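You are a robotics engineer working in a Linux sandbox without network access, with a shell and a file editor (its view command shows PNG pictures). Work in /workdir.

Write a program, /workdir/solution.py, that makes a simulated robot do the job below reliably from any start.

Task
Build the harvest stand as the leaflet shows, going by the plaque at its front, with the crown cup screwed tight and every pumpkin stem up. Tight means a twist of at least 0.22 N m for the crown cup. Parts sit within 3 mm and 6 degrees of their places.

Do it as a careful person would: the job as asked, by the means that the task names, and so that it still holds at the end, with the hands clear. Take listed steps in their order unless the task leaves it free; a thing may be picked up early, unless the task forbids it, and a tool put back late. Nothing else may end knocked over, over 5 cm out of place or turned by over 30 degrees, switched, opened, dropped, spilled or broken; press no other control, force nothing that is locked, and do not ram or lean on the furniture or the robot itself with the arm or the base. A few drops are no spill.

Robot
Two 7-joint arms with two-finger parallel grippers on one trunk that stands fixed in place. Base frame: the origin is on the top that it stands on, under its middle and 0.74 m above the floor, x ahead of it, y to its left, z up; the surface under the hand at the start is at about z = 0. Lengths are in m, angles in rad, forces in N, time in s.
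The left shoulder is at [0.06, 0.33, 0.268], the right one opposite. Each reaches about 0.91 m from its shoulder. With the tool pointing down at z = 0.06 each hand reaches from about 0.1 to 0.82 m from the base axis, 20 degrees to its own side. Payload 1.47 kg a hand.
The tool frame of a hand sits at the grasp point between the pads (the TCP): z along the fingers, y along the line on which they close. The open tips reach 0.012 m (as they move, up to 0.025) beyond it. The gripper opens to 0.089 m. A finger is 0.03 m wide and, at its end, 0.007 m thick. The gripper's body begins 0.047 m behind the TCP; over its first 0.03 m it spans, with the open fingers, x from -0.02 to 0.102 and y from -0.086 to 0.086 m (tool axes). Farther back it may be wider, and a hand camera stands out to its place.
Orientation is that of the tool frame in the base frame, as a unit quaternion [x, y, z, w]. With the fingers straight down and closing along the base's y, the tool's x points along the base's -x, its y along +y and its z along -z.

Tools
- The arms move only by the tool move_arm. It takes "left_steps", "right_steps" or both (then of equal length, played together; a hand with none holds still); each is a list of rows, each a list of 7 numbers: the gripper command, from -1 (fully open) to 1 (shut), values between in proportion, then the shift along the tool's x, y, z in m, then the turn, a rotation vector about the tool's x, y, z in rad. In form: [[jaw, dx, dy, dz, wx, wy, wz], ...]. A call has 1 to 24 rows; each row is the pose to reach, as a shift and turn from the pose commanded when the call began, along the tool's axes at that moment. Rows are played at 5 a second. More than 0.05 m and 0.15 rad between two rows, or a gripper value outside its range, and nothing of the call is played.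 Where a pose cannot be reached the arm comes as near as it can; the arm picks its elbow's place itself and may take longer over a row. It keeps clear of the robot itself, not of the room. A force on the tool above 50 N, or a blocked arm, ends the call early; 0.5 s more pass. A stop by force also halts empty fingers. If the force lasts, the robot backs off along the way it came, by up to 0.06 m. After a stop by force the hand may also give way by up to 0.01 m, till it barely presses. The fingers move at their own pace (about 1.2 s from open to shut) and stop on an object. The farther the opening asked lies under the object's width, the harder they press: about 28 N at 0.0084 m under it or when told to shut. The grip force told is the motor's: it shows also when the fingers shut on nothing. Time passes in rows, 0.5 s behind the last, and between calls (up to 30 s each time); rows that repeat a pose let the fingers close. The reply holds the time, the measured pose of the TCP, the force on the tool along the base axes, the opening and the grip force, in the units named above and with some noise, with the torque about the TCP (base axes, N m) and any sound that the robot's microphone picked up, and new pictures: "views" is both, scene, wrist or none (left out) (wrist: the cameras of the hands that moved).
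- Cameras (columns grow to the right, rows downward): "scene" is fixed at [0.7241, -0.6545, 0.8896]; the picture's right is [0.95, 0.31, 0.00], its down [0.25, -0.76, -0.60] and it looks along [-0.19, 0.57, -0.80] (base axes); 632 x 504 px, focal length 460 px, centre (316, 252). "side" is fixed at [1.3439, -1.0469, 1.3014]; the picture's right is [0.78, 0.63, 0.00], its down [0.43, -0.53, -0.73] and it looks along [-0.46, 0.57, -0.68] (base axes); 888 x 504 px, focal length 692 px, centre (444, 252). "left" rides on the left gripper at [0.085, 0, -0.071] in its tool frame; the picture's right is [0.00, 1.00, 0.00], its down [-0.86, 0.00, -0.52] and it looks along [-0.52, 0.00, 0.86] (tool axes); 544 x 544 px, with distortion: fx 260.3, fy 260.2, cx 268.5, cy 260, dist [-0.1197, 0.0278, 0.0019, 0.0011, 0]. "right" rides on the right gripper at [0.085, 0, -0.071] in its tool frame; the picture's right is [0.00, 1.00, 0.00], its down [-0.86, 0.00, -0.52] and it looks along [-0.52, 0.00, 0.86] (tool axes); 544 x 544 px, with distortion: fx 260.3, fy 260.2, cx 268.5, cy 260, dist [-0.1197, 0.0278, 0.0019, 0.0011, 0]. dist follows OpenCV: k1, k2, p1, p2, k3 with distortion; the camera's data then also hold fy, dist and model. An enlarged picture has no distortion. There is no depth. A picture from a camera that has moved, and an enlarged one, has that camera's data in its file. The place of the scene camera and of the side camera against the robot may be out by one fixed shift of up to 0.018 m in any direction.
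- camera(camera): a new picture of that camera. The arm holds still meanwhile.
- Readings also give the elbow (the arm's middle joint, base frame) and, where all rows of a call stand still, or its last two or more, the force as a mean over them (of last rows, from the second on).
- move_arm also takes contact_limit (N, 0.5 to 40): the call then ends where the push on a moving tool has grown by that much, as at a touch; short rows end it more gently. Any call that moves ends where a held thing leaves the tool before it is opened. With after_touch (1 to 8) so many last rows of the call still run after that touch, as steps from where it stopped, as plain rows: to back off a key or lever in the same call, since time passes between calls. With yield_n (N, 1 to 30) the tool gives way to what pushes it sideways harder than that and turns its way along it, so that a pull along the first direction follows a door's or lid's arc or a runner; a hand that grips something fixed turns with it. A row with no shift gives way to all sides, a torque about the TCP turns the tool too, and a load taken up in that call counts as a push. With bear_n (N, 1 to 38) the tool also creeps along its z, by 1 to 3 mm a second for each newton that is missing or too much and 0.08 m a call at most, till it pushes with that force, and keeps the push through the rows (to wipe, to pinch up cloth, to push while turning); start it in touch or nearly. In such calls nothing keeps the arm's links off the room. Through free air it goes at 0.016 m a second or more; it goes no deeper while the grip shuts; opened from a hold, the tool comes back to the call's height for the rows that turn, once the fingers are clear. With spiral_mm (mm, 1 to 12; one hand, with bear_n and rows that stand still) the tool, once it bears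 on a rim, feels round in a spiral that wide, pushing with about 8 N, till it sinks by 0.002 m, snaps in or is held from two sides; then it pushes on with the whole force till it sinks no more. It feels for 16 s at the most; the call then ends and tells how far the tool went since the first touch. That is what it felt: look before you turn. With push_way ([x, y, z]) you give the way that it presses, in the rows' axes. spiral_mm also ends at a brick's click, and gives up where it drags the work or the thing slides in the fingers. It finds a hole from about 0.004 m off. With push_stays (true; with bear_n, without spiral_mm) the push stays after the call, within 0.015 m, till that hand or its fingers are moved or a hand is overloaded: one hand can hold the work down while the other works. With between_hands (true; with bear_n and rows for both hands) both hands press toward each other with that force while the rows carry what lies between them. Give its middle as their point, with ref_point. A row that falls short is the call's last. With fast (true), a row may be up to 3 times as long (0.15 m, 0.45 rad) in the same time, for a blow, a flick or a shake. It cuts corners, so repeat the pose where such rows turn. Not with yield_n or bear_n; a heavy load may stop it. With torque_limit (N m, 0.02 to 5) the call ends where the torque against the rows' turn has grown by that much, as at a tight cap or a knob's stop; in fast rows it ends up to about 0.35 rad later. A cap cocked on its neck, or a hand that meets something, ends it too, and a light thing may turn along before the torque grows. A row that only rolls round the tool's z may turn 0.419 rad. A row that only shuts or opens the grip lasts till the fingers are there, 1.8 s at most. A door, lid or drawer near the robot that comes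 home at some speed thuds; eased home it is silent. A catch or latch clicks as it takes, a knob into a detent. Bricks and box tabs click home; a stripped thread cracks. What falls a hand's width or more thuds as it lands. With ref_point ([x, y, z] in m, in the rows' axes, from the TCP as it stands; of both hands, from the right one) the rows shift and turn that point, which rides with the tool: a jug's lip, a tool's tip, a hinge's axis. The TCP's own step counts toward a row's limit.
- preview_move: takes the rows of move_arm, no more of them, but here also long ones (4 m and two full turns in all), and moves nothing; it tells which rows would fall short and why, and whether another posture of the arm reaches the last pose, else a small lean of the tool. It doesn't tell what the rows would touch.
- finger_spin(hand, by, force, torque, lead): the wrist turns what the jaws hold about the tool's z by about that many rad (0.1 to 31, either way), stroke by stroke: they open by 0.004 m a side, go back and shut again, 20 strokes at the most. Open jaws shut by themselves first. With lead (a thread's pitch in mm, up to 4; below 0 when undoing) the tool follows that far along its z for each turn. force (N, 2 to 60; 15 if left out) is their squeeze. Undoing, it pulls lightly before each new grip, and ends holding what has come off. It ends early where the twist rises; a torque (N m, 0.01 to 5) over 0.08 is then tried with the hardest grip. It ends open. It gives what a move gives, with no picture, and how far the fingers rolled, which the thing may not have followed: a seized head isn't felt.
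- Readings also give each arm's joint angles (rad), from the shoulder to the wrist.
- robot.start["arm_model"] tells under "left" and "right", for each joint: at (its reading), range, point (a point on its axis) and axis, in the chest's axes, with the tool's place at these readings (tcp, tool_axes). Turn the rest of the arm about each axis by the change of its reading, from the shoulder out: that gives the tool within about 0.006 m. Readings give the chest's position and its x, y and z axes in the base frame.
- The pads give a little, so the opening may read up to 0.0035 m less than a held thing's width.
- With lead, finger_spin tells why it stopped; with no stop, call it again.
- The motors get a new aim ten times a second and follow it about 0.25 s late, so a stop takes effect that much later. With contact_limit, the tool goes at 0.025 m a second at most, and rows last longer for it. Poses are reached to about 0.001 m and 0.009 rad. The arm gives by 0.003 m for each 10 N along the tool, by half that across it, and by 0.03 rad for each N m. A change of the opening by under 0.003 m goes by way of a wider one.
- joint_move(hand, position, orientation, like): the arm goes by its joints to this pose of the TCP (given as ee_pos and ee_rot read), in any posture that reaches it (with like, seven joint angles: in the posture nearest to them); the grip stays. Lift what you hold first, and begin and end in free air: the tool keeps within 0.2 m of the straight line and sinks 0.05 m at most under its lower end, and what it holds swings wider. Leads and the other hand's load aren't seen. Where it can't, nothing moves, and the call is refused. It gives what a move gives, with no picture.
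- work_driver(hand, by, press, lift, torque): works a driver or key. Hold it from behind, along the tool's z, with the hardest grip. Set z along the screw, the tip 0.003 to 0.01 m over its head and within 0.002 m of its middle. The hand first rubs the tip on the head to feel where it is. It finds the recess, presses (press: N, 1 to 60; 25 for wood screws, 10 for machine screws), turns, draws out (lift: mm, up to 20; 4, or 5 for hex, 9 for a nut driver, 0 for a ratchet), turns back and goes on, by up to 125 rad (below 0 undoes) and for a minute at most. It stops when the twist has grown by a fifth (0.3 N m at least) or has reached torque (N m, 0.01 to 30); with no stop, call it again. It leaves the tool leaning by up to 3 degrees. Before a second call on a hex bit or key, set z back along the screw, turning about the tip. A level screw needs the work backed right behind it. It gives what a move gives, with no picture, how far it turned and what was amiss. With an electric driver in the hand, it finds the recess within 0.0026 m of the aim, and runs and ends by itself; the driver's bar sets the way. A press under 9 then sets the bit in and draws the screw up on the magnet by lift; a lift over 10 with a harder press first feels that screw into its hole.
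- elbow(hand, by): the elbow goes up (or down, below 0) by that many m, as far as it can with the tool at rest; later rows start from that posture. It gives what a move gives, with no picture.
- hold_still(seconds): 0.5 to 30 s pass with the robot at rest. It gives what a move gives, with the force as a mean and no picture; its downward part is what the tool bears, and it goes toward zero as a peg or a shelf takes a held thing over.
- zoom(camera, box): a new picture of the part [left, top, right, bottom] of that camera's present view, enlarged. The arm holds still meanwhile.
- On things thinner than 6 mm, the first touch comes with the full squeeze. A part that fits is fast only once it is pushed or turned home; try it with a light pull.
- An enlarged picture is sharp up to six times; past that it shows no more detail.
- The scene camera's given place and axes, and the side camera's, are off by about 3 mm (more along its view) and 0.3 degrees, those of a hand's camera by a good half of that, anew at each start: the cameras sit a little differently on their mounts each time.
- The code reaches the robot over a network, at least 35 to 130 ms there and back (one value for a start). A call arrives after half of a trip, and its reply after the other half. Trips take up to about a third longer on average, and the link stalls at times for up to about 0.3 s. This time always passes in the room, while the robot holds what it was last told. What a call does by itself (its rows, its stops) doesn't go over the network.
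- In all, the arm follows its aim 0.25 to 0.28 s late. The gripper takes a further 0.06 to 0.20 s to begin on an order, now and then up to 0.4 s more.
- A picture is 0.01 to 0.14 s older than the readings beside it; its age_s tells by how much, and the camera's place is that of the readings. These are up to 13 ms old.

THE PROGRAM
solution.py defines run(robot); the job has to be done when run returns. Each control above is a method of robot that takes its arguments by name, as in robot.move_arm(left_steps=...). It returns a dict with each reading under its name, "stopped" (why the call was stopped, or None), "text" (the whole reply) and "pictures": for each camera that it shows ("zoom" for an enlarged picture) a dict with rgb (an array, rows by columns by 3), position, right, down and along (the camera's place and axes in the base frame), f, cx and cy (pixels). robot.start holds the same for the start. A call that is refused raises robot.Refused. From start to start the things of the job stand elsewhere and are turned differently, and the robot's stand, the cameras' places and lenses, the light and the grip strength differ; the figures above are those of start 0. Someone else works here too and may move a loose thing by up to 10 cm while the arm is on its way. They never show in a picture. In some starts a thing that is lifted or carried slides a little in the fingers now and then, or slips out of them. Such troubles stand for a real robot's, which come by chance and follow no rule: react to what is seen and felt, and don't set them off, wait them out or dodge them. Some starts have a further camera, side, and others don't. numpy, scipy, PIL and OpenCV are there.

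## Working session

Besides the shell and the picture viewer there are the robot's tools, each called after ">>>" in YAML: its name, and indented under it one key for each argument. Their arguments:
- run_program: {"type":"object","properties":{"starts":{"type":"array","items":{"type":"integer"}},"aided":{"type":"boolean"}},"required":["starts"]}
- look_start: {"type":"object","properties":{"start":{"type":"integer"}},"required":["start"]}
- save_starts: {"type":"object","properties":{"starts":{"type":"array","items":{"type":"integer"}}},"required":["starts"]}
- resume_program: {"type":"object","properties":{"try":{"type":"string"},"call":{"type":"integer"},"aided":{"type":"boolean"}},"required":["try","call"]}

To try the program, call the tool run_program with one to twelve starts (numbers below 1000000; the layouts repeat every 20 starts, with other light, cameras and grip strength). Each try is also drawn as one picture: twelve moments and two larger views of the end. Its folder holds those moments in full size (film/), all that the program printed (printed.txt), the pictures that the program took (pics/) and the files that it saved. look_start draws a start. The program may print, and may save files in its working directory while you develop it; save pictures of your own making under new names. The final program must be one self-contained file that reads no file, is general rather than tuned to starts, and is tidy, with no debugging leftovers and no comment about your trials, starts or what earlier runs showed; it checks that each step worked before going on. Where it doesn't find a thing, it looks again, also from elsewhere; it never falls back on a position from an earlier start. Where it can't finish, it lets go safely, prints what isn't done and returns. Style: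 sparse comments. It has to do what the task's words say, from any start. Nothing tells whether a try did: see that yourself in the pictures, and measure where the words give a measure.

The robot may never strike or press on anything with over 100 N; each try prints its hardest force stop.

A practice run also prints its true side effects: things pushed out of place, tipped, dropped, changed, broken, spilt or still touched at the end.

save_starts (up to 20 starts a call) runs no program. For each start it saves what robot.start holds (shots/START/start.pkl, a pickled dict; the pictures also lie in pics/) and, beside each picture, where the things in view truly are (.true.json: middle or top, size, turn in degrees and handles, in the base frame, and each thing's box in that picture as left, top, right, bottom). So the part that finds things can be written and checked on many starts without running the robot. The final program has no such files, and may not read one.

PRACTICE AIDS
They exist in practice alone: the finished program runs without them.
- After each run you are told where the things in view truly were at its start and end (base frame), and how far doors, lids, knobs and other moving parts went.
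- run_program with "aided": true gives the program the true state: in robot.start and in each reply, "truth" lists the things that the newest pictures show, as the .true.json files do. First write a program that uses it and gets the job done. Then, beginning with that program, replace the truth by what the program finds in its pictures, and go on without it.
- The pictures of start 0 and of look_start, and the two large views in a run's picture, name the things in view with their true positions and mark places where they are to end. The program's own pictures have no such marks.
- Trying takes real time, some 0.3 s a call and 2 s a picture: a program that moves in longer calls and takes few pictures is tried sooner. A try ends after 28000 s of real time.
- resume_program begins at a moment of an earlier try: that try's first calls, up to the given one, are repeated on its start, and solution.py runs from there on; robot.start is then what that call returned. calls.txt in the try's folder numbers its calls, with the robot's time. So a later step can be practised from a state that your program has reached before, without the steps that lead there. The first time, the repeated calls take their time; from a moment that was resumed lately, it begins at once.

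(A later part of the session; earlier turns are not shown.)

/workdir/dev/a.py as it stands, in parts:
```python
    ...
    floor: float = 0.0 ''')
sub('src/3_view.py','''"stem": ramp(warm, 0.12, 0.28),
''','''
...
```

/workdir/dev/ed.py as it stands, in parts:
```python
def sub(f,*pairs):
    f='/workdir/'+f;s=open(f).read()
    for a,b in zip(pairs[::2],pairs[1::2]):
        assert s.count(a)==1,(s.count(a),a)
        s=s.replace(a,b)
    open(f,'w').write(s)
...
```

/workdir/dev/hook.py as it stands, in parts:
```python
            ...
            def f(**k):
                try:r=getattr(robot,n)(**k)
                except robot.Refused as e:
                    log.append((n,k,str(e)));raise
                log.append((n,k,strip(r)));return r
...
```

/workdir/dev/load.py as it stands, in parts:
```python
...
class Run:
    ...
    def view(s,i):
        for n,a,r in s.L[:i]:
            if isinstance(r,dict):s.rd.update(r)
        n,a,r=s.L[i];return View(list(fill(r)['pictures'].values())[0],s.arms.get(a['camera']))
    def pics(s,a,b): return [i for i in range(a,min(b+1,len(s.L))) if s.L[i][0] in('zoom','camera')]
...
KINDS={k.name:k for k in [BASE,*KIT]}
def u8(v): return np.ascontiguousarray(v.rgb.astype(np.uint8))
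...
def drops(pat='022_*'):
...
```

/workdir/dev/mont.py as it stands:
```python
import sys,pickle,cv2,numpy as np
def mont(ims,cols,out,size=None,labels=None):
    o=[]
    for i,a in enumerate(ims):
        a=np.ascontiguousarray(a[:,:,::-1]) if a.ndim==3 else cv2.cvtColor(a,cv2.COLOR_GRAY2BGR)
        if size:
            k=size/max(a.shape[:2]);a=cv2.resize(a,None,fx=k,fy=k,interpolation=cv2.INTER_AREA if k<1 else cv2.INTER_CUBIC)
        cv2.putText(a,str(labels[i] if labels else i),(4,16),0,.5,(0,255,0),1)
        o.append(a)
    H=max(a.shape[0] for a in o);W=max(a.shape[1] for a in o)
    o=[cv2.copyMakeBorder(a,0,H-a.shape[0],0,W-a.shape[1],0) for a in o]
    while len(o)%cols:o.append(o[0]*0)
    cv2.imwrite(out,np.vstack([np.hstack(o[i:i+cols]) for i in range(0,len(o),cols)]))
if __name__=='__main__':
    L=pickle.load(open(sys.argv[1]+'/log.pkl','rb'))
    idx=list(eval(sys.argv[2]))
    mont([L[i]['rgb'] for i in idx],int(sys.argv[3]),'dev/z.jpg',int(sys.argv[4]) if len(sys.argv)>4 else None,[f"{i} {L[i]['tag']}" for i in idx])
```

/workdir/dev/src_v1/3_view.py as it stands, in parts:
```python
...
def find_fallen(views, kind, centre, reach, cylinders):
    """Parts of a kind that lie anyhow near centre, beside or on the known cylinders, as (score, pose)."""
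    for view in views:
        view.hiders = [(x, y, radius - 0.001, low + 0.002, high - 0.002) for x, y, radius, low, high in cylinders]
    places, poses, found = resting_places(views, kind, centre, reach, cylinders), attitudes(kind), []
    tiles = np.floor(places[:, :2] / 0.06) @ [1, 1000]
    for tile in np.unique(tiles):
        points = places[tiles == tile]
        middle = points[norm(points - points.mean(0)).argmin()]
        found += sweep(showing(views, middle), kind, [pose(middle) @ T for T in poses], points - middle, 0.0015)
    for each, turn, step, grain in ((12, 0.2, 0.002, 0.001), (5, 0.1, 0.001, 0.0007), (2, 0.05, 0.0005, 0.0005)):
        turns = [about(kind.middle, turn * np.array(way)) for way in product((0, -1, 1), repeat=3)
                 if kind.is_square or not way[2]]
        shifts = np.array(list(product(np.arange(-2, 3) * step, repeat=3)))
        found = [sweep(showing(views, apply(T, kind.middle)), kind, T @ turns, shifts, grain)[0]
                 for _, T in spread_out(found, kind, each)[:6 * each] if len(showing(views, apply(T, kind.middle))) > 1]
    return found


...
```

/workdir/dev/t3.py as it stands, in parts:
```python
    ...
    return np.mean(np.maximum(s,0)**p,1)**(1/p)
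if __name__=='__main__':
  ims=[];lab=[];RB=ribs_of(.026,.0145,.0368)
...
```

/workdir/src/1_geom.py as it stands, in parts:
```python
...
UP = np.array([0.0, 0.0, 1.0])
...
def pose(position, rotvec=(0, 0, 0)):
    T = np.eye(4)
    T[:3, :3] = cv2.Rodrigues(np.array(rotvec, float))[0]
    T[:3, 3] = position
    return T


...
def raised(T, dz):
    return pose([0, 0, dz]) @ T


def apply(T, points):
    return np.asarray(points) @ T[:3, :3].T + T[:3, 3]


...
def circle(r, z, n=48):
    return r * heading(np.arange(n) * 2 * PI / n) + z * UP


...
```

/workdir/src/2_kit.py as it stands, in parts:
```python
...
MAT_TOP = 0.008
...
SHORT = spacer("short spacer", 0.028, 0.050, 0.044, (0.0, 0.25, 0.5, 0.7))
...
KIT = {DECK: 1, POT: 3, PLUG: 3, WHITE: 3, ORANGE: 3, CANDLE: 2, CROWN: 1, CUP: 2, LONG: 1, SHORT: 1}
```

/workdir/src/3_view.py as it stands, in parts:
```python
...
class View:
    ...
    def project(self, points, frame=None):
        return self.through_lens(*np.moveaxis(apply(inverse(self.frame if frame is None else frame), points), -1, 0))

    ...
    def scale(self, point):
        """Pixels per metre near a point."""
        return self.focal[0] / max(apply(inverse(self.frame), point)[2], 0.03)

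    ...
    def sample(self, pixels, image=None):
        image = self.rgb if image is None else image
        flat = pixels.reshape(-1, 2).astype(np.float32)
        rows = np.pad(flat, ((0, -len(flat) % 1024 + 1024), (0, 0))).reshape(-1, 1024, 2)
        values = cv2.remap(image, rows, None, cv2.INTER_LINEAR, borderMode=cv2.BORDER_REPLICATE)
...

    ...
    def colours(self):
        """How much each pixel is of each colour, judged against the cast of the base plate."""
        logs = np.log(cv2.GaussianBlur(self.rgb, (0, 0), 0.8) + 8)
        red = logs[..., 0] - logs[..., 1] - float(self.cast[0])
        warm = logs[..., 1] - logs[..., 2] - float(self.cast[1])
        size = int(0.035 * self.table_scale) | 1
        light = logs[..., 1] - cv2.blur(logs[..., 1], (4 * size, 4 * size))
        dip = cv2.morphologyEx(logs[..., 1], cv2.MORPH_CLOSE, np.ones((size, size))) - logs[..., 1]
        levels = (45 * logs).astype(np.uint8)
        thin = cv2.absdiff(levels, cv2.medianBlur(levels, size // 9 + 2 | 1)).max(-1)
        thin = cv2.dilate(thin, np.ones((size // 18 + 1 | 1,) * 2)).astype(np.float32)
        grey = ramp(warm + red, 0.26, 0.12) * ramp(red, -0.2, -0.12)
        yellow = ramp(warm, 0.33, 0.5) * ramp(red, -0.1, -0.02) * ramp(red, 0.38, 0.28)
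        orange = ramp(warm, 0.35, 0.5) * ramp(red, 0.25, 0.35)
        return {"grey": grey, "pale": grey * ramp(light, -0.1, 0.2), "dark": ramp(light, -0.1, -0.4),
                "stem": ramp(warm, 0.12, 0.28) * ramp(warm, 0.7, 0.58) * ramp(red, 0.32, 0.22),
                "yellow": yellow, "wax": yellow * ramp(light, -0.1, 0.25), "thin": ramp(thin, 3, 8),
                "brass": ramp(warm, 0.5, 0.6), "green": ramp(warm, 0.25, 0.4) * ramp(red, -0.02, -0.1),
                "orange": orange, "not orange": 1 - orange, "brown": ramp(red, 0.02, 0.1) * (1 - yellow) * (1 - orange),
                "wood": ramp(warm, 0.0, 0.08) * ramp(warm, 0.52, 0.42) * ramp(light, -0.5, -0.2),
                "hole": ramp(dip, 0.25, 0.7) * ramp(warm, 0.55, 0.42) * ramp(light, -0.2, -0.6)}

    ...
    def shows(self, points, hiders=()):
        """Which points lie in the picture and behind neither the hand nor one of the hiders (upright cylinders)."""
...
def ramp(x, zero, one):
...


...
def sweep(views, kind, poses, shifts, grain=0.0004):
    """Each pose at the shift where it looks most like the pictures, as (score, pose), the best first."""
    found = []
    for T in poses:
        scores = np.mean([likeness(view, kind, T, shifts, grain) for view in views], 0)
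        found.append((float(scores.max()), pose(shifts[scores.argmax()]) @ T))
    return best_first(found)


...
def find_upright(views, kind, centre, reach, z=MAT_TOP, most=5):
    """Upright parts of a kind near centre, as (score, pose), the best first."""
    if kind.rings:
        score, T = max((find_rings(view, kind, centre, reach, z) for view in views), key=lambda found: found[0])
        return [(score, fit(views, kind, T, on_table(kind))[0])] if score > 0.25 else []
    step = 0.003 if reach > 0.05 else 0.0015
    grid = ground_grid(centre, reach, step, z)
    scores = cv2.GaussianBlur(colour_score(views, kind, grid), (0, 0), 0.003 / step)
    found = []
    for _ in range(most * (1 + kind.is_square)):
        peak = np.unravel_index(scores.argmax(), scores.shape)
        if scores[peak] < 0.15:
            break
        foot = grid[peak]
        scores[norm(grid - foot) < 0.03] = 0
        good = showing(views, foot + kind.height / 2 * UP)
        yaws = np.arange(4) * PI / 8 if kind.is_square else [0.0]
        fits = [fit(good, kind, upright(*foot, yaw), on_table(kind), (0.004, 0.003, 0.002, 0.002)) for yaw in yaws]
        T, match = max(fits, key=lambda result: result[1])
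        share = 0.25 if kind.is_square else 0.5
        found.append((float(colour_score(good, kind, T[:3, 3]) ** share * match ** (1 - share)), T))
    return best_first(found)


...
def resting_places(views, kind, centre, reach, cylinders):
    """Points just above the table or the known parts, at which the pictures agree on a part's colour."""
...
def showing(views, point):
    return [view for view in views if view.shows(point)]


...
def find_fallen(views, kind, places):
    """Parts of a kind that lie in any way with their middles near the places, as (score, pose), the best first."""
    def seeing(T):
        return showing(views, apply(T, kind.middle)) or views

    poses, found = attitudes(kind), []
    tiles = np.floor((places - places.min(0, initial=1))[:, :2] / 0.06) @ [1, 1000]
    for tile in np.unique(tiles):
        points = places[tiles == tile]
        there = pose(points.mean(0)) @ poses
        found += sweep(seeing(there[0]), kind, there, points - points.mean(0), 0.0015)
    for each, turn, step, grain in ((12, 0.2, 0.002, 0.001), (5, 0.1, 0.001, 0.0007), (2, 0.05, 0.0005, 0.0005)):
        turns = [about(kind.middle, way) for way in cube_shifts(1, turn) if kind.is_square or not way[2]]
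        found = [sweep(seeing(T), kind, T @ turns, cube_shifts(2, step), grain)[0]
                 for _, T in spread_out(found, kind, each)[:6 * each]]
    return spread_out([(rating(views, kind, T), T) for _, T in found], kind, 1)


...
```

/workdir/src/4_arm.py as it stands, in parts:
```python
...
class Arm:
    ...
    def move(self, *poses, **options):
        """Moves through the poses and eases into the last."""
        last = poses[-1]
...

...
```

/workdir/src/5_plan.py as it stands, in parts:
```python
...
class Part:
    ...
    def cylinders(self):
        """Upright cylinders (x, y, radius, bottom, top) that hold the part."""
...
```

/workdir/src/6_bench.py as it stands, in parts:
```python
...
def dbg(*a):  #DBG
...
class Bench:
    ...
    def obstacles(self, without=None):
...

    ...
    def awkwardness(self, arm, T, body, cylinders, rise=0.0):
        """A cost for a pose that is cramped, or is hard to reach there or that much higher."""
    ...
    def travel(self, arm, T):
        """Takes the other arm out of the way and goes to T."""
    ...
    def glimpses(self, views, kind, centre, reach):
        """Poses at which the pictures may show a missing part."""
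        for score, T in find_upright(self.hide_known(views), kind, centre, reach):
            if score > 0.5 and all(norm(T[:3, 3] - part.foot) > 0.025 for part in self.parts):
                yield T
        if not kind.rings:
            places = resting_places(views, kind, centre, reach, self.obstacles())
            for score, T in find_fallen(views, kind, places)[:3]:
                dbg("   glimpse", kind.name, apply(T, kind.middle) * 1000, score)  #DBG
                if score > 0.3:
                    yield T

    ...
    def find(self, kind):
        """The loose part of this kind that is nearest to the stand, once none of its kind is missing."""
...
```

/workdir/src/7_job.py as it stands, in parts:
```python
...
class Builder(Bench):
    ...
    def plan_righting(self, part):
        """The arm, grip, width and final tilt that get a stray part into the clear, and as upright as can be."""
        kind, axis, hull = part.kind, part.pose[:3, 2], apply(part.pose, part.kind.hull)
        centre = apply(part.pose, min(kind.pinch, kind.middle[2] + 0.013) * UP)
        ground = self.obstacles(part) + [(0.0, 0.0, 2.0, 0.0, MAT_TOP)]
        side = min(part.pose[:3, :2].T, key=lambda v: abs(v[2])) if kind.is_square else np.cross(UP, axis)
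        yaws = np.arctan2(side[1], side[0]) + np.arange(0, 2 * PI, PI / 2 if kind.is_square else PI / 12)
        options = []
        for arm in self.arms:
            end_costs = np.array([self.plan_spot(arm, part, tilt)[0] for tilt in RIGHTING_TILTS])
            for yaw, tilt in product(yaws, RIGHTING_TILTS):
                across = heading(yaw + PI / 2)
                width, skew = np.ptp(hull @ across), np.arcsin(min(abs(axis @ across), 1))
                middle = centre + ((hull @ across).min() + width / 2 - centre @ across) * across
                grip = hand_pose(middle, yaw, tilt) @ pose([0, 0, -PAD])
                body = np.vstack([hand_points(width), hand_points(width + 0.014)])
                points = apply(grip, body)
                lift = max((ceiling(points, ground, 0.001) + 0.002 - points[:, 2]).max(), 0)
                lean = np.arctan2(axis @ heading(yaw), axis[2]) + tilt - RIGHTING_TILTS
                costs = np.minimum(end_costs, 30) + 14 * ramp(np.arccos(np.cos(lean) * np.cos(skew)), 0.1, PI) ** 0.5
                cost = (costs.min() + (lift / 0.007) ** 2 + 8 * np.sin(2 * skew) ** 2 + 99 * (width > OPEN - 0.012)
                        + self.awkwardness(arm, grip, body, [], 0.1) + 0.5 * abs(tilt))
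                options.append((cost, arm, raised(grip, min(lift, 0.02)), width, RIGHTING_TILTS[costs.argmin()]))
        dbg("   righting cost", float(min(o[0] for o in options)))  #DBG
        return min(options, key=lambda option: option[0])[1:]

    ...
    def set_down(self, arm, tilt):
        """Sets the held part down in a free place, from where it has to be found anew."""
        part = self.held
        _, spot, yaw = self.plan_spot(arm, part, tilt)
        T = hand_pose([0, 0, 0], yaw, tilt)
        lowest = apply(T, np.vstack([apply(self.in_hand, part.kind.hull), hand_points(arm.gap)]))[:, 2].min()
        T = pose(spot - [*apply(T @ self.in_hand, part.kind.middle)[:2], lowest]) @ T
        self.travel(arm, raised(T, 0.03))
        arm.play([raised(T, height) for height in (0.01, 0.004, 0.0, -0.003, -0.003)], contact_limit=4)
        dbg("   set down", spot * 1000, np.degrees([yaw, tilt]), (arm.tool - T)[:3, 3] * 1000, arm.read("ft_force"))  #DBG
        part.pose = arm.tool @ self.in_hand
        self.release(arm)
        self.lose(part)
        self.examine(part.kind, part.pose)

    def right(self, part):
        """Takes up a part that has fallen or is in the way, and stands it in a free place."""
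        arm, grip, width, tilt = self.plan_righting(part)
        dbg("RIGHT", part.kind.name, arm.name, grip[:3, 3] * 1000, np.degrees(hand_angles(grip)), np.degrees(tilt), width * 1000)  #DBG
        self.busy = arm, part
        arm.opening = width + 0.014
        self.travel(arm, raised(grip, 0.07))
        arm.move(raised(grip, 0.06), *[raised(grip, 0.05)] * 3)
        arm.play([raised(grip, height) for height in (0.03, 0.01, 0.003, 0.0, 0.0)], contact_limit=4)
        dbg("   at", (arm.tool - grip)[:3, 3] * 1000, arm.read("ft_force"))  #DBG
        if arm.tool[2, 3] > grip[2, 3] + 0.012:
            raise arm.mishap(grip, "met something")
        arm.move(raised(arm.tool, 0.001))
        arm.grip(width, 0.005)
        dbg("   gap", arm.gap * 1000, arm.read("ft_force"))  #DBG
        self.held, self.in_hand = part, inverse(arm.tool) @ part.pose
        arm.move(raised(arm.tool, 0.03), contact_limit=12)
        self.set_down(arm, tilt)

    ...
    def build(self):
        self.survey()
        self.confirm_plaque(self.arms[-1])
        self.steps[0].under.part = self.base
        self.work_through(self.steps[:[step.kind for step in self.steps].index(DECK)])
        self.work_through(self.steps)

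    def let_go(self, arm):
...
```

>>> run_program:
  starts: [2,3,4,5]
  aided: true

```text
start 2: the program ran to its end; ended at 321 s after 243 calls; force stops 0; side effects: none; picture: runs/024_start2/film.png
truly, at the start (base frame, m): stand base middle [0.487, -0.04, 0.103], turned 90.0 degrees; thumb pot middle [0.594, -0.448, 0.031], turned 95.0 degrees; thyme plug middle [0.505, -0.456, 0.049], turned 95.0 degrees; baby pumpkin middle [0.405, -0.465, 0.029], turned 95.0 degrees; thumb pot middle [0.585, -0.354, 0.031], turned 95.0 degrees; thyme plug middle [0.496, -0.361, 0.049], turned 95.0 degrees; baby pumpkin middle [0.396, -0.371, 0.029], turned 135.0 degrees; thumb pot middle [0.577, -0.259, 0.031], turned 95.0 degrees; thyme plug middle [0.488, -0.267, 0.049], turned 95.0 degrees; baby pumpkin middle [0.388, -0.276, 0.029], turned 175.0 degrees; long spacer middle [0.346, 0.364, 0.056], turned 90.0 degrees; short spacer middle [0.416, 0.364, 0.033], turned 90.0 degrees; round deck middle [0.403, 0.224, 0.02], turned 90.0 degrees; candle cup middle [0.521, 0.139, 0.019], turned 90.0 degrees; beeswax candle middle [0.521, 0.287, 0.031], turned 90.0 degrees; candle cup middle [0.521, 0.214, 0.019], turned 90.0 degrees
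truly, at the end (base frame, m): stand base middle [0.487, -0.04, 0.103], turned 90.0 degrees; thumb pot middle [0.53, -0.114, 0.047], turned 85.0 degrees; thyme plug middle [0.53, -0.114, 0.07], turned 94.0 degrees; baby pumpkin middle [0.405, -0.465, 0.029], turned 95.0 degrees; thumb pot middle [0.403, -0.04, 0.047], turned 139.0 degrees; thyme plug middle [0.402, -0.039, 0.07], turned 166.0 degrees; baby pumpkin middle [0.396, -0.371, 0.029], turned 135.0 degrees; thumb pot middle [0.53, 0.033, 0.047], turned 135.0 degrees; thyme plug middle [0.531, 0.034, 0.07], turned 84.0 degrees; baby pumpkin middle [0.46, -0.19, 0.024], turned 116.0 degrees; long spacer middle [0.346, 0.364, 0.056], turned 90.0 degrees; short spacer middle [0.416, 0.364, 0.033], turned 90.0 degrees; round deck middle [0.403, 0.224, 0.02], turned 90.0 degrees; candle cup middle [0.521, 0.139, 0.019], turned 90.0 degrees; beeswax candle middle [0.521, 0.287, 0.031], turned 90.0 degrees; candle cup middle [0.521, 0.214, 0.019], turned 90.0 degrees
ValueError('not enough values to unpack (expected 3, got 0)')
real 394 cpu 39

start 3: the program ran to its end; ended at 1313 s after 555 calls; force stops 1, the hardest at 50 N; side effects: none; picture: runs/024_start3/film.png
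truly, at the start (base frame, m): stand base middle [0.507, -0.046, 0.103], turned 89.0 degrees; thumb pot middle [0.604, -0.439, 0.031], turned 93.0 degrees; thyme plug middle [0.515, -0.444, 0.049], turned 93.0 degrees; baby pumpkin middle [0.414, -0.45, 0.029], turned 93.0 degrees; thumb pot middle [0.599, -0.345, 0.031], turned 93.0 degrees; thyme plug middle [0.509, -0.349, 0.049], turned 93.0 degrees; baby pumpkin middle [0.409, -0.355, 0.029], turned 133.0 degrees; thumb pot middle [0.593, -0.25, 0.031], turned 93.0 degrees; thyme plug middle [0.504, -0.254, 0.049], turned 93.0 degrees; baby pumpkin middle [0.404, -0.26, 0.029], turned 173.0 degrees; long spacer middle [0.354, 0.368, 0.056], turned 90.0 degrees; short spacer middle [0.424, 0.367, 0.033], turned 90.0 degrees; round deck middle [0.411, 0.227, 0.02], turned 90.0 degrees; candle cup middle [0.528, 0.142, 0.019], turned 90.0 degrees; beeswax candle middle [0.529, 0.29, 0.031], turned 90.0 degrees; candle cup middle [0.529, 0.217, 0.019], turned 90.0 degrees
truly, at the end (base frame, m): stand base middle [0.507, -0.046, 0.103], turned 89.0 degrees; thumb pot middle [0.548, -0.121, 0.047], turned 74.0 degrees; thyme plug middle [0.515, -0.444, 0.049], turned 93.0 degrees; baby pumpkin middle [0.414, -0.45, 0.029], turned 93.0 degrees; thumb pot middle [0.422, -0.045, 0.047], turned 152.0 degrees; thyme plug middle [0.552, 0.027, 0.07], turned 152.0 degrees; baby pumpkin middle [0.409, -0.355, 0.029], turned 133.0 degrees; thumb pot middle [0.551, 0.027, 0.047], turned 82.0 degrees; thyme plug middle [0.608, -0.436, 0.049], turned 36.0 degrees; baby pumpkin middle [0.404, -0.26, 0.029], turned 173.0 degrees; long spacer middle [0.354, 0.368, 0.056], turned 90.0 degrees; short spacer middle [0.424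, 0.367, 0.033], turned 90.0 degrees; round deck middle [0.41, 0.228, 0.02], turned 90.0 degrees; candle cup middle [0.528, 0.142, 0.019], turned 90.0 degrees; beeswax candle middle [0.529, 0.29, 0.031], turned 90.0 degrees; candle cup middle [0.529, 0.217, 0.019], turned 90.0 degrees
ValueError('not enough values to unpack (expected 3, got 0)')
real 2005 cpu 941

start 4: the program ran to its end; ended at 402 s after 306 calls; force stops 0; side effects: none; picture: runs/024_start4/film.png
truly, at the start (base frame, m): stand base middle [0.482, -0.047, 0.103], turned 91.0 degrees; thumb pot middle [0.582, -0.43, 0.031], turned 92.0 degrees; thyme plug middle [0.493, -0.433, 0.049], turned 92.0 degrees; baby pumpkin middle [0.393, -0.437, 0.029], turned 92.0 degrees; thumb pot middle [0.579, -0.335, 0.031], turned 92.0 degrees; thyme plug middle [0.49, -0.338, 0.049], turned 92.0 degrees; baby pumpkin middle [0.389, -0.342, 0.029], turned 132.0 degrees; thumb pot middle [0.575, -0.24, 0.031], turned 92.0 degrees; thyme plug middle [0.486, -0.243, 0.049], turned 92.0 degrees; baby pumpkin middle [0.386, -0.247, 0.029], turned 172.0 degrees; long spacer middle [0.368, 0.377, 0.056], turned 86.0 degrees; short spacer middle [0.438, 0.372, 0.033], turned 86.0 degrees; round deck middle [0.414, 0.233, 0.02], turned 86.0 degrees; candle cup middle [0.526, 0.14, 0.019], turned 86.0 degrees; beeswax candle middle [0.537, 0.287, 0.031], turned 86.0 degrees; candle cup middle [0.531, 0.215, 0.019], turned 86.0 degrees
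truly, at the end (base frame, m): stand base middle [0.482, -0.047, 0.103], turned 91.0 degrees; thumb pot middle [0.526, -0.12, 0.047], turned 89.0 degrees; thyme plug middle [0.528, -0.119, 0.07], turned 89.0 degrees; baby pumpkin middle [0.393, -0.437, 0.029], turned 92.0 degrees; thumb pot middle [0.397, -0.048, 0.047], turned 134.0 degrees; thyme plug middle [0.398, -0.048, 0.07], turned 163.0 degrees; baby pumpkin middle [0.421, -0.255, 0.029], turned 146.0 degrees; thumb pot middle [0.524, 0.028, 0.047], turned 104.0 degrees; thyme plug middle [0.524, 0.03, 0.07], turned 153.0 degrees; baby pumpkin middle [0.567, -0.046, 0.045], turned 143.0 degrees; long spacer middle [0.368, 0.377, 0.056], turned 86.0 degrees; short spacer middle [0.438, 0.372, 0.033], turned 86.0 degrees; round deck middle [0.414, 0.233, 0.02], turned 86.0 degrees; candle cup middle [0.526, 0.14, 0.019], turned 86.0 degrees; beeswax candle middle [0.537, 0.287, 0.031], turned 86.0 degrees; candle cup middle [0.531, 0.215, 0.019], turned 86.0 degrees
ValueError('not enough values to unpack (expected 3, got 0)')
real 489 cpu 51

start 5: the program ran to its end; ended at 1993 s after 968 calls; force stops 0; side effects: harvest thyme2 on the floor; picture: runs/024_start5/film.png
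truly, at the start (base frame, m): stand base middle [0.49, -0.045, 0.103], turned 89.0 degrees; thumb pot middle [0.593, -0.436, 0.031], turned 92.0 degrees; thyme plug middle [0.504, -0.438, 0.049], turned 92.0 degrees; baby pumpkin middle [0.404, -0.442, 0.029], turned 92.0 degrees; thumb pot middle [0.59, -0.341, 0.031], turned 92.0 degrees; thyme plug middle [0.501, -0.343, 0.049], turned 92.0 degrees; baby pumpkin middle [0.401, -0.347, 0.029], turned 132.0 degrees; thumb pot middle [0.588, -0.246, 0.031], turned 92.0 degrees; thyme plug middle [0.499, -0.249, 0.049], turned 92.0 degrees; baby pumpkin middle [0.398, -0.251, 0.029], turned 172.0 degrees; long spacer middle [0.351, 0.363, 0.056], turned 93.0 degrees; short spacer middle [0.421, 0.366, 0.033], turned 93.0 degrees; round deck middle [0.414, 0.225, 0.02], turned 93.0 degrees; candle cup middle [0.536, 0.146, 0.019], turned 93.0 degrees; beeswax candle middle [0.529, 0.294, 0.031], turned 93.0 degrees; candle cup middle [0.533, 0.221, 0.019], turned 93.0 degrees
truly, at the end (base frame, m): stand base middle [0.49, -0.045, 0.103], turned 89.0 degrees; thumb pot middle [0.53, -0.119, 0.047], turned 81.0 degrees; thyme plug middle [0.531, -0.119, 0.07], turned 84.0 degrees; baby pumpkin middle [0.445, -0.117, 0.045], turned -9.0 degrees; thumb pot middle [0.405, -0.043, 0.047], turned 130.0 degrees; thyme plug middle [0.404, -0.042, 0.07], turned -168.0 degrees; baby pumpkin middle [0.45, 0.029, 0.045], turned -130.0 degrees; thumb pot middle [0.535, 0.027, 0.047], turned 175.0 degrees; thyme plug middle [0.708, -0.444, -0.72], turned -54.0 degrees; baby pumpkin middle [0.575, -0.047, 0.045], turned 121.0 degrees; long spacer middle [0.49, -0.046, 0.072], turned 179.0 degrees; short spacer middle [0.395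, 0.411, 0.02], turned 25.0 degrees; round deck middle [0.491, -0.045, 0.131], turned 179.0 degrees; candle cup middle [0.492, 0.011, 0.138], turned 61.0 degrees; beeswax candle middle [0.492, 0.011, 0.154], turned 41.0 degrees; candle cup middle [0.489, -0.099, 0.138], turned 52.0 degrees
GIVEUP a thyme plug is nowhere to be seen
GIVEUP the short spacer could not be set in its place
Stopping, as the short spacer could not be set in its place. Not in place: short spacer, crown cup, orange pumpkin.
real 2929 cpu 1164
```

```bash
cd /workdir/runs; cat > ../dev/show.sh <<'E'
for d in "$@"; do echo "== $d"; grep -v -E '^[0-9]+ +(held|far|pick|down|support|placed|calib|plaque|check|stock|stand|spin|started|twist) |gap [0-9.]+ [0-9]|tilt -?0|^    ' /workdir/runs/$d/dbg.txt | cut -c1-130; done
E
sh ../dev/show.sh 024_start2 024_start3 024_start5; tail -8 024_start4/dbg.txt
```

```text
== 024_start2
64 missing []
95 TROUBLE the thumb pot is not where it was
111    examined thumb pot [572.72, -300.83, 30.0] 0.0 0.94
230 DROP white pumpkin
233 TROUBLE the right hand is empty
Traceback (most recent call last):
  File "solution.py", line 1779, in run
  File "solution.py", line 1749, in run
  File "solution.py", line 1704, in run
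  File "solution.py", line 1685, in build
  File "solution.py", line 1734, in work2
  File "solution.py", line 1670, in work_through
  File "solution.py", line 1639, in recover
  File "solution.py", line 1643, in review
  File "solution.py", line 1299, in search
  File "solution.py", line 1262, in glimpses
  File "solution.py", line 635, in find_upright
  File "solution.py", line 489, in fit
ValueError: not enough values to unpack (expected 3, got 0)
== 024_start3
65 missing ['short spacer']
121 DROP thumb pot
124 TROUBLE the right hand is empty
140    examined thumb pot [602.49, -368.07, 30.5] 0.0 0.91
140    glimpse short spacer [626.72, -212.57, 6.0] 0.45
147    examined short spacer [636.72, -220.07, 10.5] 70.74 0.42
147    glimpse short spacer [632.72, -338.07, 6.0] 0.44
154    examined short spacer [633.72, -353.07, 2.0] 99.75 0.49
154    righting cost 50.23
154 RIGHT short spacer right [645.93, -354.03, 36.19] [175.52, -1.91] -34.38 46.09
158    at [0.77, 0.33, 0.51] [0.3, 0.3, 0.6]
160 TROUBLE the right hand did not get a hold
197 DROP thyme plug
200 TROUBLE the right hand is empty
209    glimpse thyme plug [505.57, -13.14, 37.0] 0.54
216    examined thyme plug [507.07, -13.14, 39.0] 76.32 0.52
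216    glimpse short spacer [626.07, -218.14, 12.0] 0.63
223    examined short spacer [626.57, -212.64, 2.0] 79.68 0.49
223    righting cost 11.26
223 RIGHT thyme plug right [508.75, -8.04, 54.89] [62.82, -26.26] -26.26 50.61
227    at [1.75, 0.84, 31.31] [0.2, -0.3, 1.2]
227 TROUBLE the right hand met something
250    examined thyme plug [476.1, -3.26, 31.9] 14.89 0.11
250    glimpse thyme plug [506.57, -12.34, 38.5] 0.51
261    examined thyme plug [506.57, -12.84, 38.5] 76.32 0.53
261    righting cost 13.3
261 RIGHT thyme plug right [508.25, -7.74, 54.89] [62.81, -26.26] -26.26 50.61
266    at [-0.95, -0.36, 29.01] [0.1, -0.5, 0.9]
266 TROUBLE the right hand met something
278    glimpse thyme plug [503.57, -13.84, 38.0] 0.52
285    examined thyme plug [504.57, -14.34, 39.5] 79.05 0.54
285    righting cost 6.14
285 RIGHT thyme plug right [492.42, -7.26, 54.74] [-30.24, 6.21] -34.38 41.17
288 TROUBLE the right hand was stopped: stopped in row 5 (right hand): the force on the tool passed its limit at 50 N (the reading
309    examined thyme plug [480.62, -4.0, 42.9] 155.05 0.06
309    glimpse thyme plug [502.57, -14.84, 38.0] 0.54
320    examined thyme plug [503.57, -15.84, 37.0] 76.86 0.59
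320    righting cost 3.18
320 RIGHT thyme plug right [487.95, -6.96, 62.74] [150.38, -26.26] 54.91 41.14
324    at [-0.05, -0.84, -0.74] [0.6, 0.1, 0.0]
326    gap 40.0 [-0.3, -0.1, 0.1]
338    set down [598.38, -344.0, 8.0] [260.0, 54.91] [-0.54, -0.13, -1.61] [0.2, 0.4, 1.1]
347    examined thyme plug [595.33, -340.08, 30.7] 0.0 0.49
347    righting cost 11.73
347 RIGHT short spacer right [639.65, -213.48, 34.56] [-3.64, -1.91] 63.03 43.22
351    at [-0.45, -1.02, 0.94] [0.9, -0.1, 0.2]
353 TROUBLE the right hand did not get a hold
363    glimpse short spacer [626.57, -218.34, 12.0] 0.62
371    examined short spacer [636.57, -217.84, 4.0] 91.14 0.43
371    glimpse short spacer [374.57, -230.34, 16.0] 0.56
382    examined short spacer [367.07, -229.34, -0.0] 103.98 0.31
382    glimpse short spacer [486.57, 126.16, 16.0] 0.55
392    examined short spacer [483.07, 128.16, 2.0] 93.31 0.44
425 DROP thyme plug
428 TROUBLE the right hand is empty
437    glimpse thyme plug [622.97, 121.76, 10.0] 0.2
437    glimpse thyme plug [622.97, -233.24, 12.0] 0.16
437    glimpse thyme plug [528.97, 133.26, 38.0] 0.16
437    glimpse short spacer [629.47, -217.74, 12.0] 0.56
446    examined short spacer [627.47, -210.24, -1.0] 78.85 0.48
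453    glimpse thyme plug [597.85, -259.87, 23.5] 0.58
460    examined thyme plug [597.35, -259.87, 24.5] 78.6 0.5
460    glimpse short spacer [623.35, -209.87, 6.0] 0.48
468    examined short spacer [626.35, -211.87, 3.0] 78.69 0.53
468    righting cost 1.76
468 RIGHT thyme plug right [595.29, -239.73, 44.78] [-84.15, 38.67] -34.38 41.19
476    at [-0.19, 0.13, -0.08] [-0.5, -0.5, 0.8]
478    gap 40.8 [0.2, 1.1, 0.3]
486    set down [603.82, -438.79, 8.0] [60.0, -34.38] [0.61, 0.39, 1.29] [-0.2, -0.6, -0.2]
497    examined thyme plug [607.96, -435.96, 30.91] 0.0 0.5
497    righting cost 12.44
497 RIGHT short spacer right [639.14, -214.0, 34.19] [-9.48, -1.91] 63.03 46.16
501    at [-1.94, 0.0, 0.81] [-0.3, 0.8, -0.2]
503 TROUBLE the right hand did not get a hold
513    glimpse short spacer [626.57, -217.74, 12.0] 0.61
521    examined short spacer [635.57, -220.74, 11.0] 70.17 0.39
521    glimpse short spacer [463.57, 127.76, 10.0] 0.57
530    examined short spacer [462.07, 128.26, -0.0] 92.5 0.47
530    righting cost 22.4
530 RIGHT short spacer left [461.4, 149.97, 28.78] [-88.22, 46.79] -34.38 40.38
538    at [0.1, -0.67, 8.12] [-0.1, -0.3, 0.1]
540 TROUBLE the left hand did not get a hold
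Traceback (most recent call last):
  File "solution.py", line 1779, in run
  File "solution.py", line 1749, in run
  File "solution.py", line 1704, in run
  File "solution.py", line 1685, in build
  File "solution.py", line 1734, in work2
  File "solution.py", line 1670, in work_through
  File "solution.py", line 1639, in recover
  File "solution.py", line 1643, in review
  File "solution.py", line 1299, in search
  File "solution.py", line 1262, in glimpses
  File "solution.py", line 635, in find_upright
  File "solution.py", line 489, in fit
ValueError: not enough values to unpack (expected 3, got 0)
== 024_start5
65 missing []
78 DROP thumb pot
81 TROUBLE the right hand is empty
90    glimpse thumb pot [639.04, -60.2, 19.0] 0.53
99    examined thumb pot [634.54, -64.7, 20.5] 79.33 0.84
99    righting cost 2.44
99 RIGHT thumb pot right [649.05, -61.5, 35.26] [12.42, -10.03] 63.03 51.91
104    at [-0.45, 0.1, -0.76] [0.6, -0.1, 0.4]
106    gap 51.0 [1.3, -0.9, -0.5]
114    set down [587.42, -245.46, 8.0] [260.0, 63.03] [1.1, -0.5, 0.08] [0.4, 0.5, 0.3]
125    examined thumb pot [588.59, -242.06, 30.85] 0.0 0.96
202 DROP thyme plug
205 TROUBLE the right hand is empty
214    glimpse thyme plug [520.49, 126.43, 10.0] 0.11
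214    glimpse thyme plug [538.49, 137.93, 55.0] 0.11
214    glimpse thyme plug [595.49, 123.43, 24.5] 0.08
225    glimpse thyme plug [536.52, 139.38, 38.0] 0.19
225    glimpse thyme plug [534.52, 209.88, 40.0] 0.16
225    glimpse thyme plug [418.02, 212.38, 38.0] 0.12
238    glimpse thyme plug [541.96, 133.98, 38.5] 0.13
238    glimpse thyme plug [614.46, 119.98, 43.0] 0.06
238    glimpse thyme plug [506.96, -233.52, 24.0] 0.06
248    glimpse thyme plug [536.84, 216.91, 39.0] 0.21
248    glimpse thyme plug [540.84, 148.41, 38.0] 0.21
248    glimpse thyme plug [437.34, 342.91, 53.0] 0.17
258    glimpse thyme plug [258.03, 98.37, 49.0] 0.17
258    glimpse thyme plug [489.53, -228.63, 38.5] 0.16
258    glimpse thyme plug [517.03, 115.37, 48.0] 0.14
258 GIVEUP a thyme plug is nowhere to be seen
272 DROP thyme plug
275 TROUBLE the right hand is empty
284    glimpse thyme plug [467.09, -203.07, 22.5] 0.48
291    examined thyme plug [467.09, -202.07, 23.0] 76.32 0.5
291    righting cost 5.52
291 RIGHT thyme plug right [463.33, -216.3, 37.89] [-104.81, -10.03] 63.03 41.15
297    at [0.37, -0.5, 2.71] [0.0, 0.7, 1.7]
299    gap 39.7 [1.6, -0.7, 3.4]
306    set down [590.34, -340.49, 8.0] [260.0, 63.03] [-0.03, 0.16, 0.1] [0.0, 0.2, -0.2]
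316    examined thyme plug [593.41, -337.35, 28.65] 2.45 0.51
465    spiral [3.09, 2.92, 134.41] stopped in row 3 (left hand): it sank and bears again, or is held from two sides; the commanded
467    spiral [0.49, 0.82, 68.51] None
665 DROP short spacer
668 TROUBLE the left hand is empty
677    glimpse short spacer [599.56, 80.55, 15.0] 0.46
684    examined short spacer [588.56, 79.55, 5.0] 73.65 0.47
684    righting cost 8.14
684 RIGHT short spacer left [585.82, 91.89, 34.15] [102.5, -1.91] 63.03 46.41
688    at [0.08, 0.41, -0.65] [0.2, 0.6, 0.1]
690 TROUBLE the left hand did not get a hold
704    glimpse short spacer [622.22, -216.71, 9.0] 0.61
711    examined short spacer [621.72, -208.21, -0.0] 76.88 0.4
711    glimpse short spacer [595.22, 135.79, 6.0] 0.61
722    examined short spacer [605.72, 135.29, -7.0] 89.71 0.45
722    righting cost 26.71
722 RIGHT short spacer left [605.15, 148.68, 25.06] [92.47, -1.91] 63.03 30.02
726    at [0.35, 0.62, 7.14] [-1.4, -0.6, 0.9]
728 TROUBLE the left hand did not get a hold
741    glimpse short spacer [621.82, -216.31, 10.0] 0.61
748    examined short spacer [621.32, -209.81, 4.0] 79.72 0.44
748    glimpse short spacer [594.32, 134.19, 12.5] 0.6
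759    examined short spacer [596.32, 134.69, -0.5] 88.1 0.45
759    glimpse short spacer [472.32, 128.19, 13.5] 0.57
765    examined short spacer [471.32, 128.69, 1.5] 87.55 0.45
765    righting cost 18.13
765 RIGHT short spacer right [470.26, 142.03, 34.05] [94.58, -1.91] 63.03 40.79
774    at [-1.36, 0.47, 0.65] [-0.3, 0.1, -0.7]
776 TROUBLE the right hand did not get a hold
786    glimpse short spacer [594.82, 135.19, 8.0] 0.62
798    examined short spacer [595.32, 134.69, -2.0] 90.9 0.43
798    glimpse short spacer [615.32, -212.31, 18.0] 0.61
807    examined short spacer [621.82, -209.81, 1.0] 100.82 0.44
807    glimpse short spacer [349.82, -220.31, 18.0] 0.57
814    examined short spacer [341.32, -223.81, 3.5] 85.1 0.37
825    glimpse short spacer [565.78, 82.73, 6.0] 0.49
832    examined short spacer [566.78, 81.23, -5.0] 106.36 0.55
832    righting cost 16.85
832 RIGHT short spacer right [569.07, 93.76, 30.65] [79.62, -1.91] 63.03 43.23
841    at [0.43, -0.46, -0.45] [0.0, -0.6, -0.2]
843 TROUBLE the right hand did not get a hold
853    glimpse short spacer [594.82, 134.19, 12.5] 0.61
865    examined short spacer [596.32, 134.69, -1.5] 88.15 0.44
865    glimpse short spacer [615.32, -211.31, 19.0] 0.61
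876    examined short spacer [620.82, -209.31, 6.0] 77.78 0.43
876    glimpse short spacer [471.32, 128.69, 11.5] 0.57
885    examined short spacer [471.32, 128.69, 3.0] 91.71 0.44
893    glimpse short spacer [602.99, 79.76, 6.0] 0.52
901    examined short spacer [602.99, 80.76, 3.0] 67.5 0.46
901    righting cost 9.33
901 RIGHT short spacer left [605.6, 92.6, 34.25] [77.54, -1.91] 63.03 45.69
905    at [-0.3, -0.3, -0.85] [0.1, 0.0, -0.1]
907 TROUBLE the left hand did not get a hold
921    glimpse short spacer [594.82, 134.69, 9.0] 0.61
934    examined short spacer [595.32, 135.19, -2.5] 88.29 0.44
934    glimpse short spacer [617.32, -212.31, 18.0] 0.61
945    examined short spacer [631.32, -218.31, 4.0] 56.29 0.36
945    glimpse short spacer [357.32, 123.69, 7.0] 0.57
954    examined short spacer [349.82, 117.69, 6.0] 71.84 0.47
954    righting cost 13.31
954 RIGHT short spacer left [338.88, 113.99, 33.77] [18.68, -1.91] -34.38 49.13
958    at [-1.18, 0.51, 0.43] [0.2, 0.3, -0.6]
960 TROUBLE the left hand did not get a hold
963 GIVEUP the short spacer could not be set in its place
                    ~~~~~~~~~~~~^^^^^^^^^^^^^^^^^^^^^^^^^^^^^^^^^^^^^^^^^^^^^
  File "solution.py", line 635, in find_upright
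    fits = [fit(good, kind, upright(*foot, yaw), on_table(kind), (0.004, 0.003, 0.002, 0.002)) for yaw in yaws]
            ~~~^^^^^^^^^^^^^^^^^^^^^^^^^^^^^^^^^^^^^^^^^^^^^^^^^^^^^^^^^^^^^^^^^^^^^^^^^^^^^^^
  File "solution.py", line 489, in fit
    J, offset, weight = (np.concatenate(r) for r in zip(*rows))
    ^^^^^^^^^^^^^^^^^
ValueError: not enough values to unpack (expected 3, got 0)
```

```bash
cd /workdir/dev; cat > t1.py <<'E'
from load import *
R=Run('024_start3');ims=[u8(R.view(i)) for i in R.pics(201,209)]
z=[i for i in R.pics(19,40) if R.L[i][0]=='zoom'][:2];foot=np.array([.424,.367,.008])
for i in z:
    v=R.view(i);c=foot+.04*UP;r=int(.06*v.scale(c));print([(col,v.sample(v.project(foot+p),v.colours[col]).mean()) for col,p in SHORT.marks],v.shows(foot+.025*UP+circle(.02,0,4)))
    for a in(u8(v),(v.colours['hole']*255).astype(np.uint8),(v.colours['wood']*255).astype(np.uint8)):ims.append(cv2.getRectSubPix(a,(2*r,2*r),tuple(map(float,v.project(c)))))
R=Run('024_start5');ims+=[u8(R.view(i)) for i in R.pics(669,677)]
mont(ims,6,'/workdir/dev/z.jpg',320,list(range(len(ims))))
E
python3 t1.py
```

```text
[('wood', np.float32(1.0)), ('hole', np.float32(0.08624077))] [ True  True  True  True]
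[('wood', np.float32(0.95808536)), ('hole', np.float32(0.10262807))] [ True  True  True  True]
```

View /workdir/dev/z.jpg

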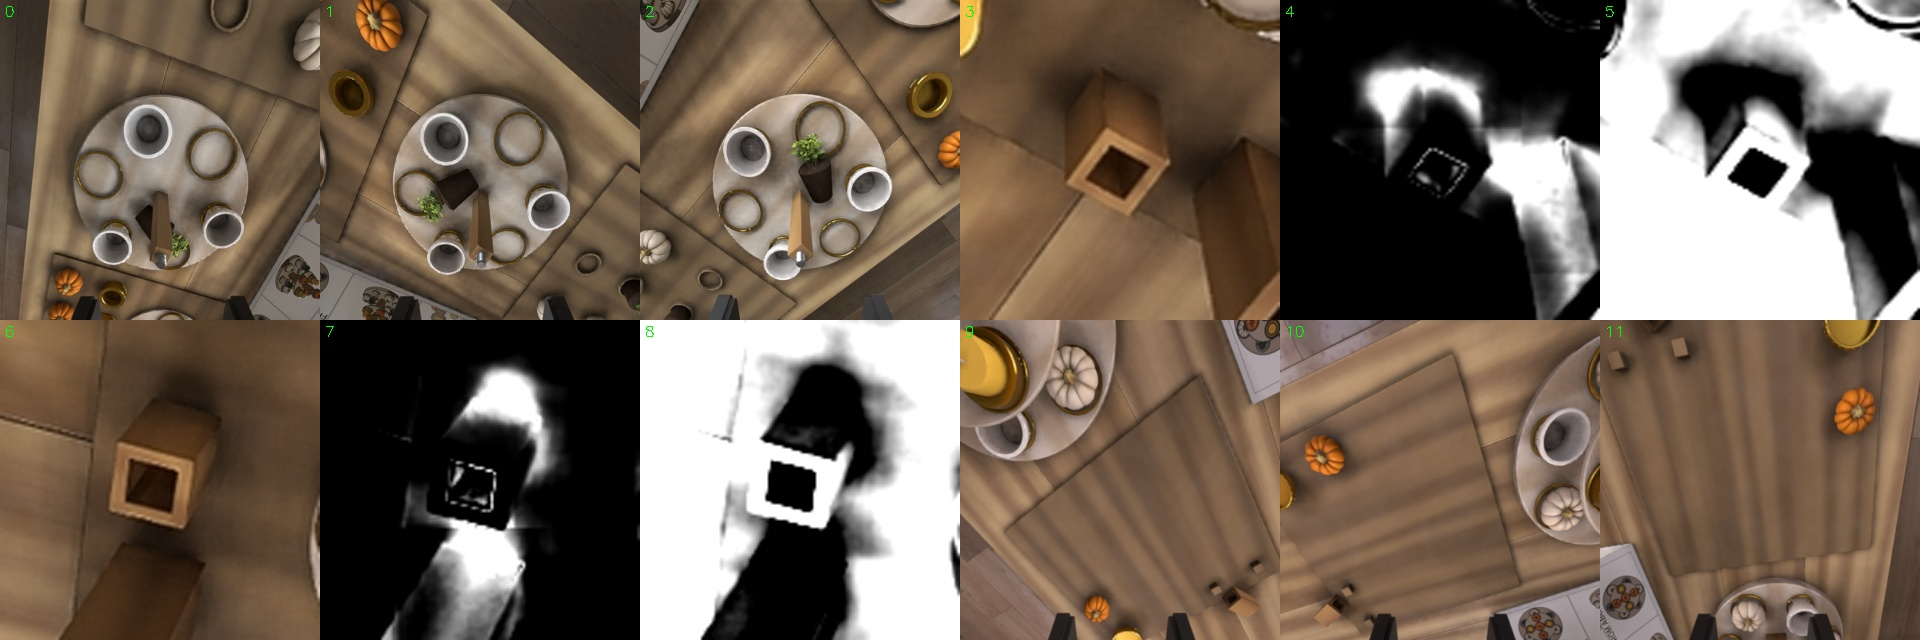

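```bash
cd /workdir/dev; cat > e.py <<'E'
from ed import *
sub('src/3_view.py','ramp(dip, 0.25, 0.7) * ramp(warm, 0.55, 0.42) * ramp(light','ramp(dip, 0.25, 0.7) * ramp(light',
'''        found.append((float(scores.max()), pose(shifts''','''        scores *= shifts[:, 2] + apply(T, kind.hull)[:, 2].min() > -0.002 - 2 * grain
        found.append((float(scores.max()), pose(shifts''',
'''good = showing(views, foot + kind.height / 2 * UP)''','''good = showing(views, foot + kind.middle)''',
'''    return [view for view in views if view.shows(point)]''','''    return [view for view in views if view.shows(point)] or views''',
'''    def seeing(T):
        return showing(views, apply(T, kind.middle)) or views

''','','seeing(there[0])','showing(views, points.mean(0))','sweep(seeing(T), kind','sweep(showing(views, apply(T, kind.middle)), kind')
sub('src/6_bench.py','''            if score > 0.5 and all(''','''            if score > (0.25 if kind.rings else 0.55) and all(''')
sub('src/7_job.py','''        ground = self.obstacles(part) + [(0.0, 0.0, 2.0, 0.0, MAT_TOP)]
''','''        ground = self.obstacles(part) + [(0.0, 0.0, 2.0, 0.0, MAT_TOP)]
        tall = [c for c in ground if c[4] > centre[2] + 0.08]
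''','self.awkwardness(arm, grip, body, [], 0.1)','self.awkwardness(arm, grip, body, tall, 0.1)',
'''        self.travel(arm, raised(grip, 0.07))
        arm.move(raised(grip, 0.06), *[raised(grip, 0.05)] * 3)
''','''        self.travel(arm, raised(grip, 0.14))
''','''        self.travel(arm, raised(T, 0.03))
''','''        self.travel(arm, raised(T, 0.08))
''','''        self.steps[0].under.part = self.base
''','''        self.steps[0].under.part = self.base
        for kind in KIT:
            self.find(kind)
''')
E
python3 e.py; python3 t2.py | grep spacer; cat > ff.py <<'E'
from load import *
import load
if __name__=='__main__':
    exec(os.environ.get('X',''))
    par=int(sys.argv[1]);cv2.setNumThreads(1);k=0
    for n,e in enumerate(drops()):
        if len(sys.argv)>2 and not any(a in e['kind'] for a in sys.argv[2:]):continue
        k+=1
        if k%2!=par:continue
        K=KINDS[e['kind']];views=[e['R'].view(i) for i in e['idx']];t0=time.time()
        cyl=[c for k_,T,_ in e['parts'] for c in Part(KINDS[k_],T).cylinders()]
        for v in views:v.hiders=[(x,y,r-.001,lo+.002,hi-.002) for x,y,r,lo,hi in cyl]
        res=find_fallen(views,K,resting_places(views,K,e['c']*[1,1,0],.18,cyl))
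        t=e['true'];f=lambda r:'%.2f %s t%d'%(r[0],np.round(apply(r[1],K.height/2*UP)*1000),np.degrees(np.arccos(np.clip(r[1][2,2],-1,1))))
        print(K.name.replace(' ','_'),n,'%.0fs'%(time.time()-t0),t and (np.round(np.array(t['centre'])*1000).astype(int).tolist(),t['tilt']),*['| '+f(r) for r in res[:2]],flush=True)
E
sh ff.sh spacer cup
```

```text
('long spacer', 'false') 283 [[0.45, 0.48, 0.41], [0.45, 0.48, 0.42], [0.45, 0.5, 0.41]]
('long spacer', 'other') 172 [[0.41, 0.28, 0.6], [0.43, 0.41, 0.44], [0.43, 0.31, 0.59]]
('long spacer', 'true') 24 [[0.88, 1.0, 0.78], [0.89, 0.89, 0.9], [0.92, 1.0, 0.84], [0.92, 0.95, 0.9]]
('short spacer', 'false') 234 [[0.46, 0.36, 0.6], [0.52, 0.39, 0.69], [0.54, 0.52, 0.57]]
('short spacer', 'other') 219 [[0.52, 0.58, 0.45], [0.53, 0.52, 0.53], [0.64, 0.95, 0.43]]
('short spacer', 'true') 24 [[0.84, 1.0, 0.71], [0.89, 1.0, 0.79], [0.92, 1.0, 0.85], [0.92, 1.0, 0.85]]
Still running in the background as job /tmp/bash_jobs.1000/ae02c302cb25 (pid 5431).
```

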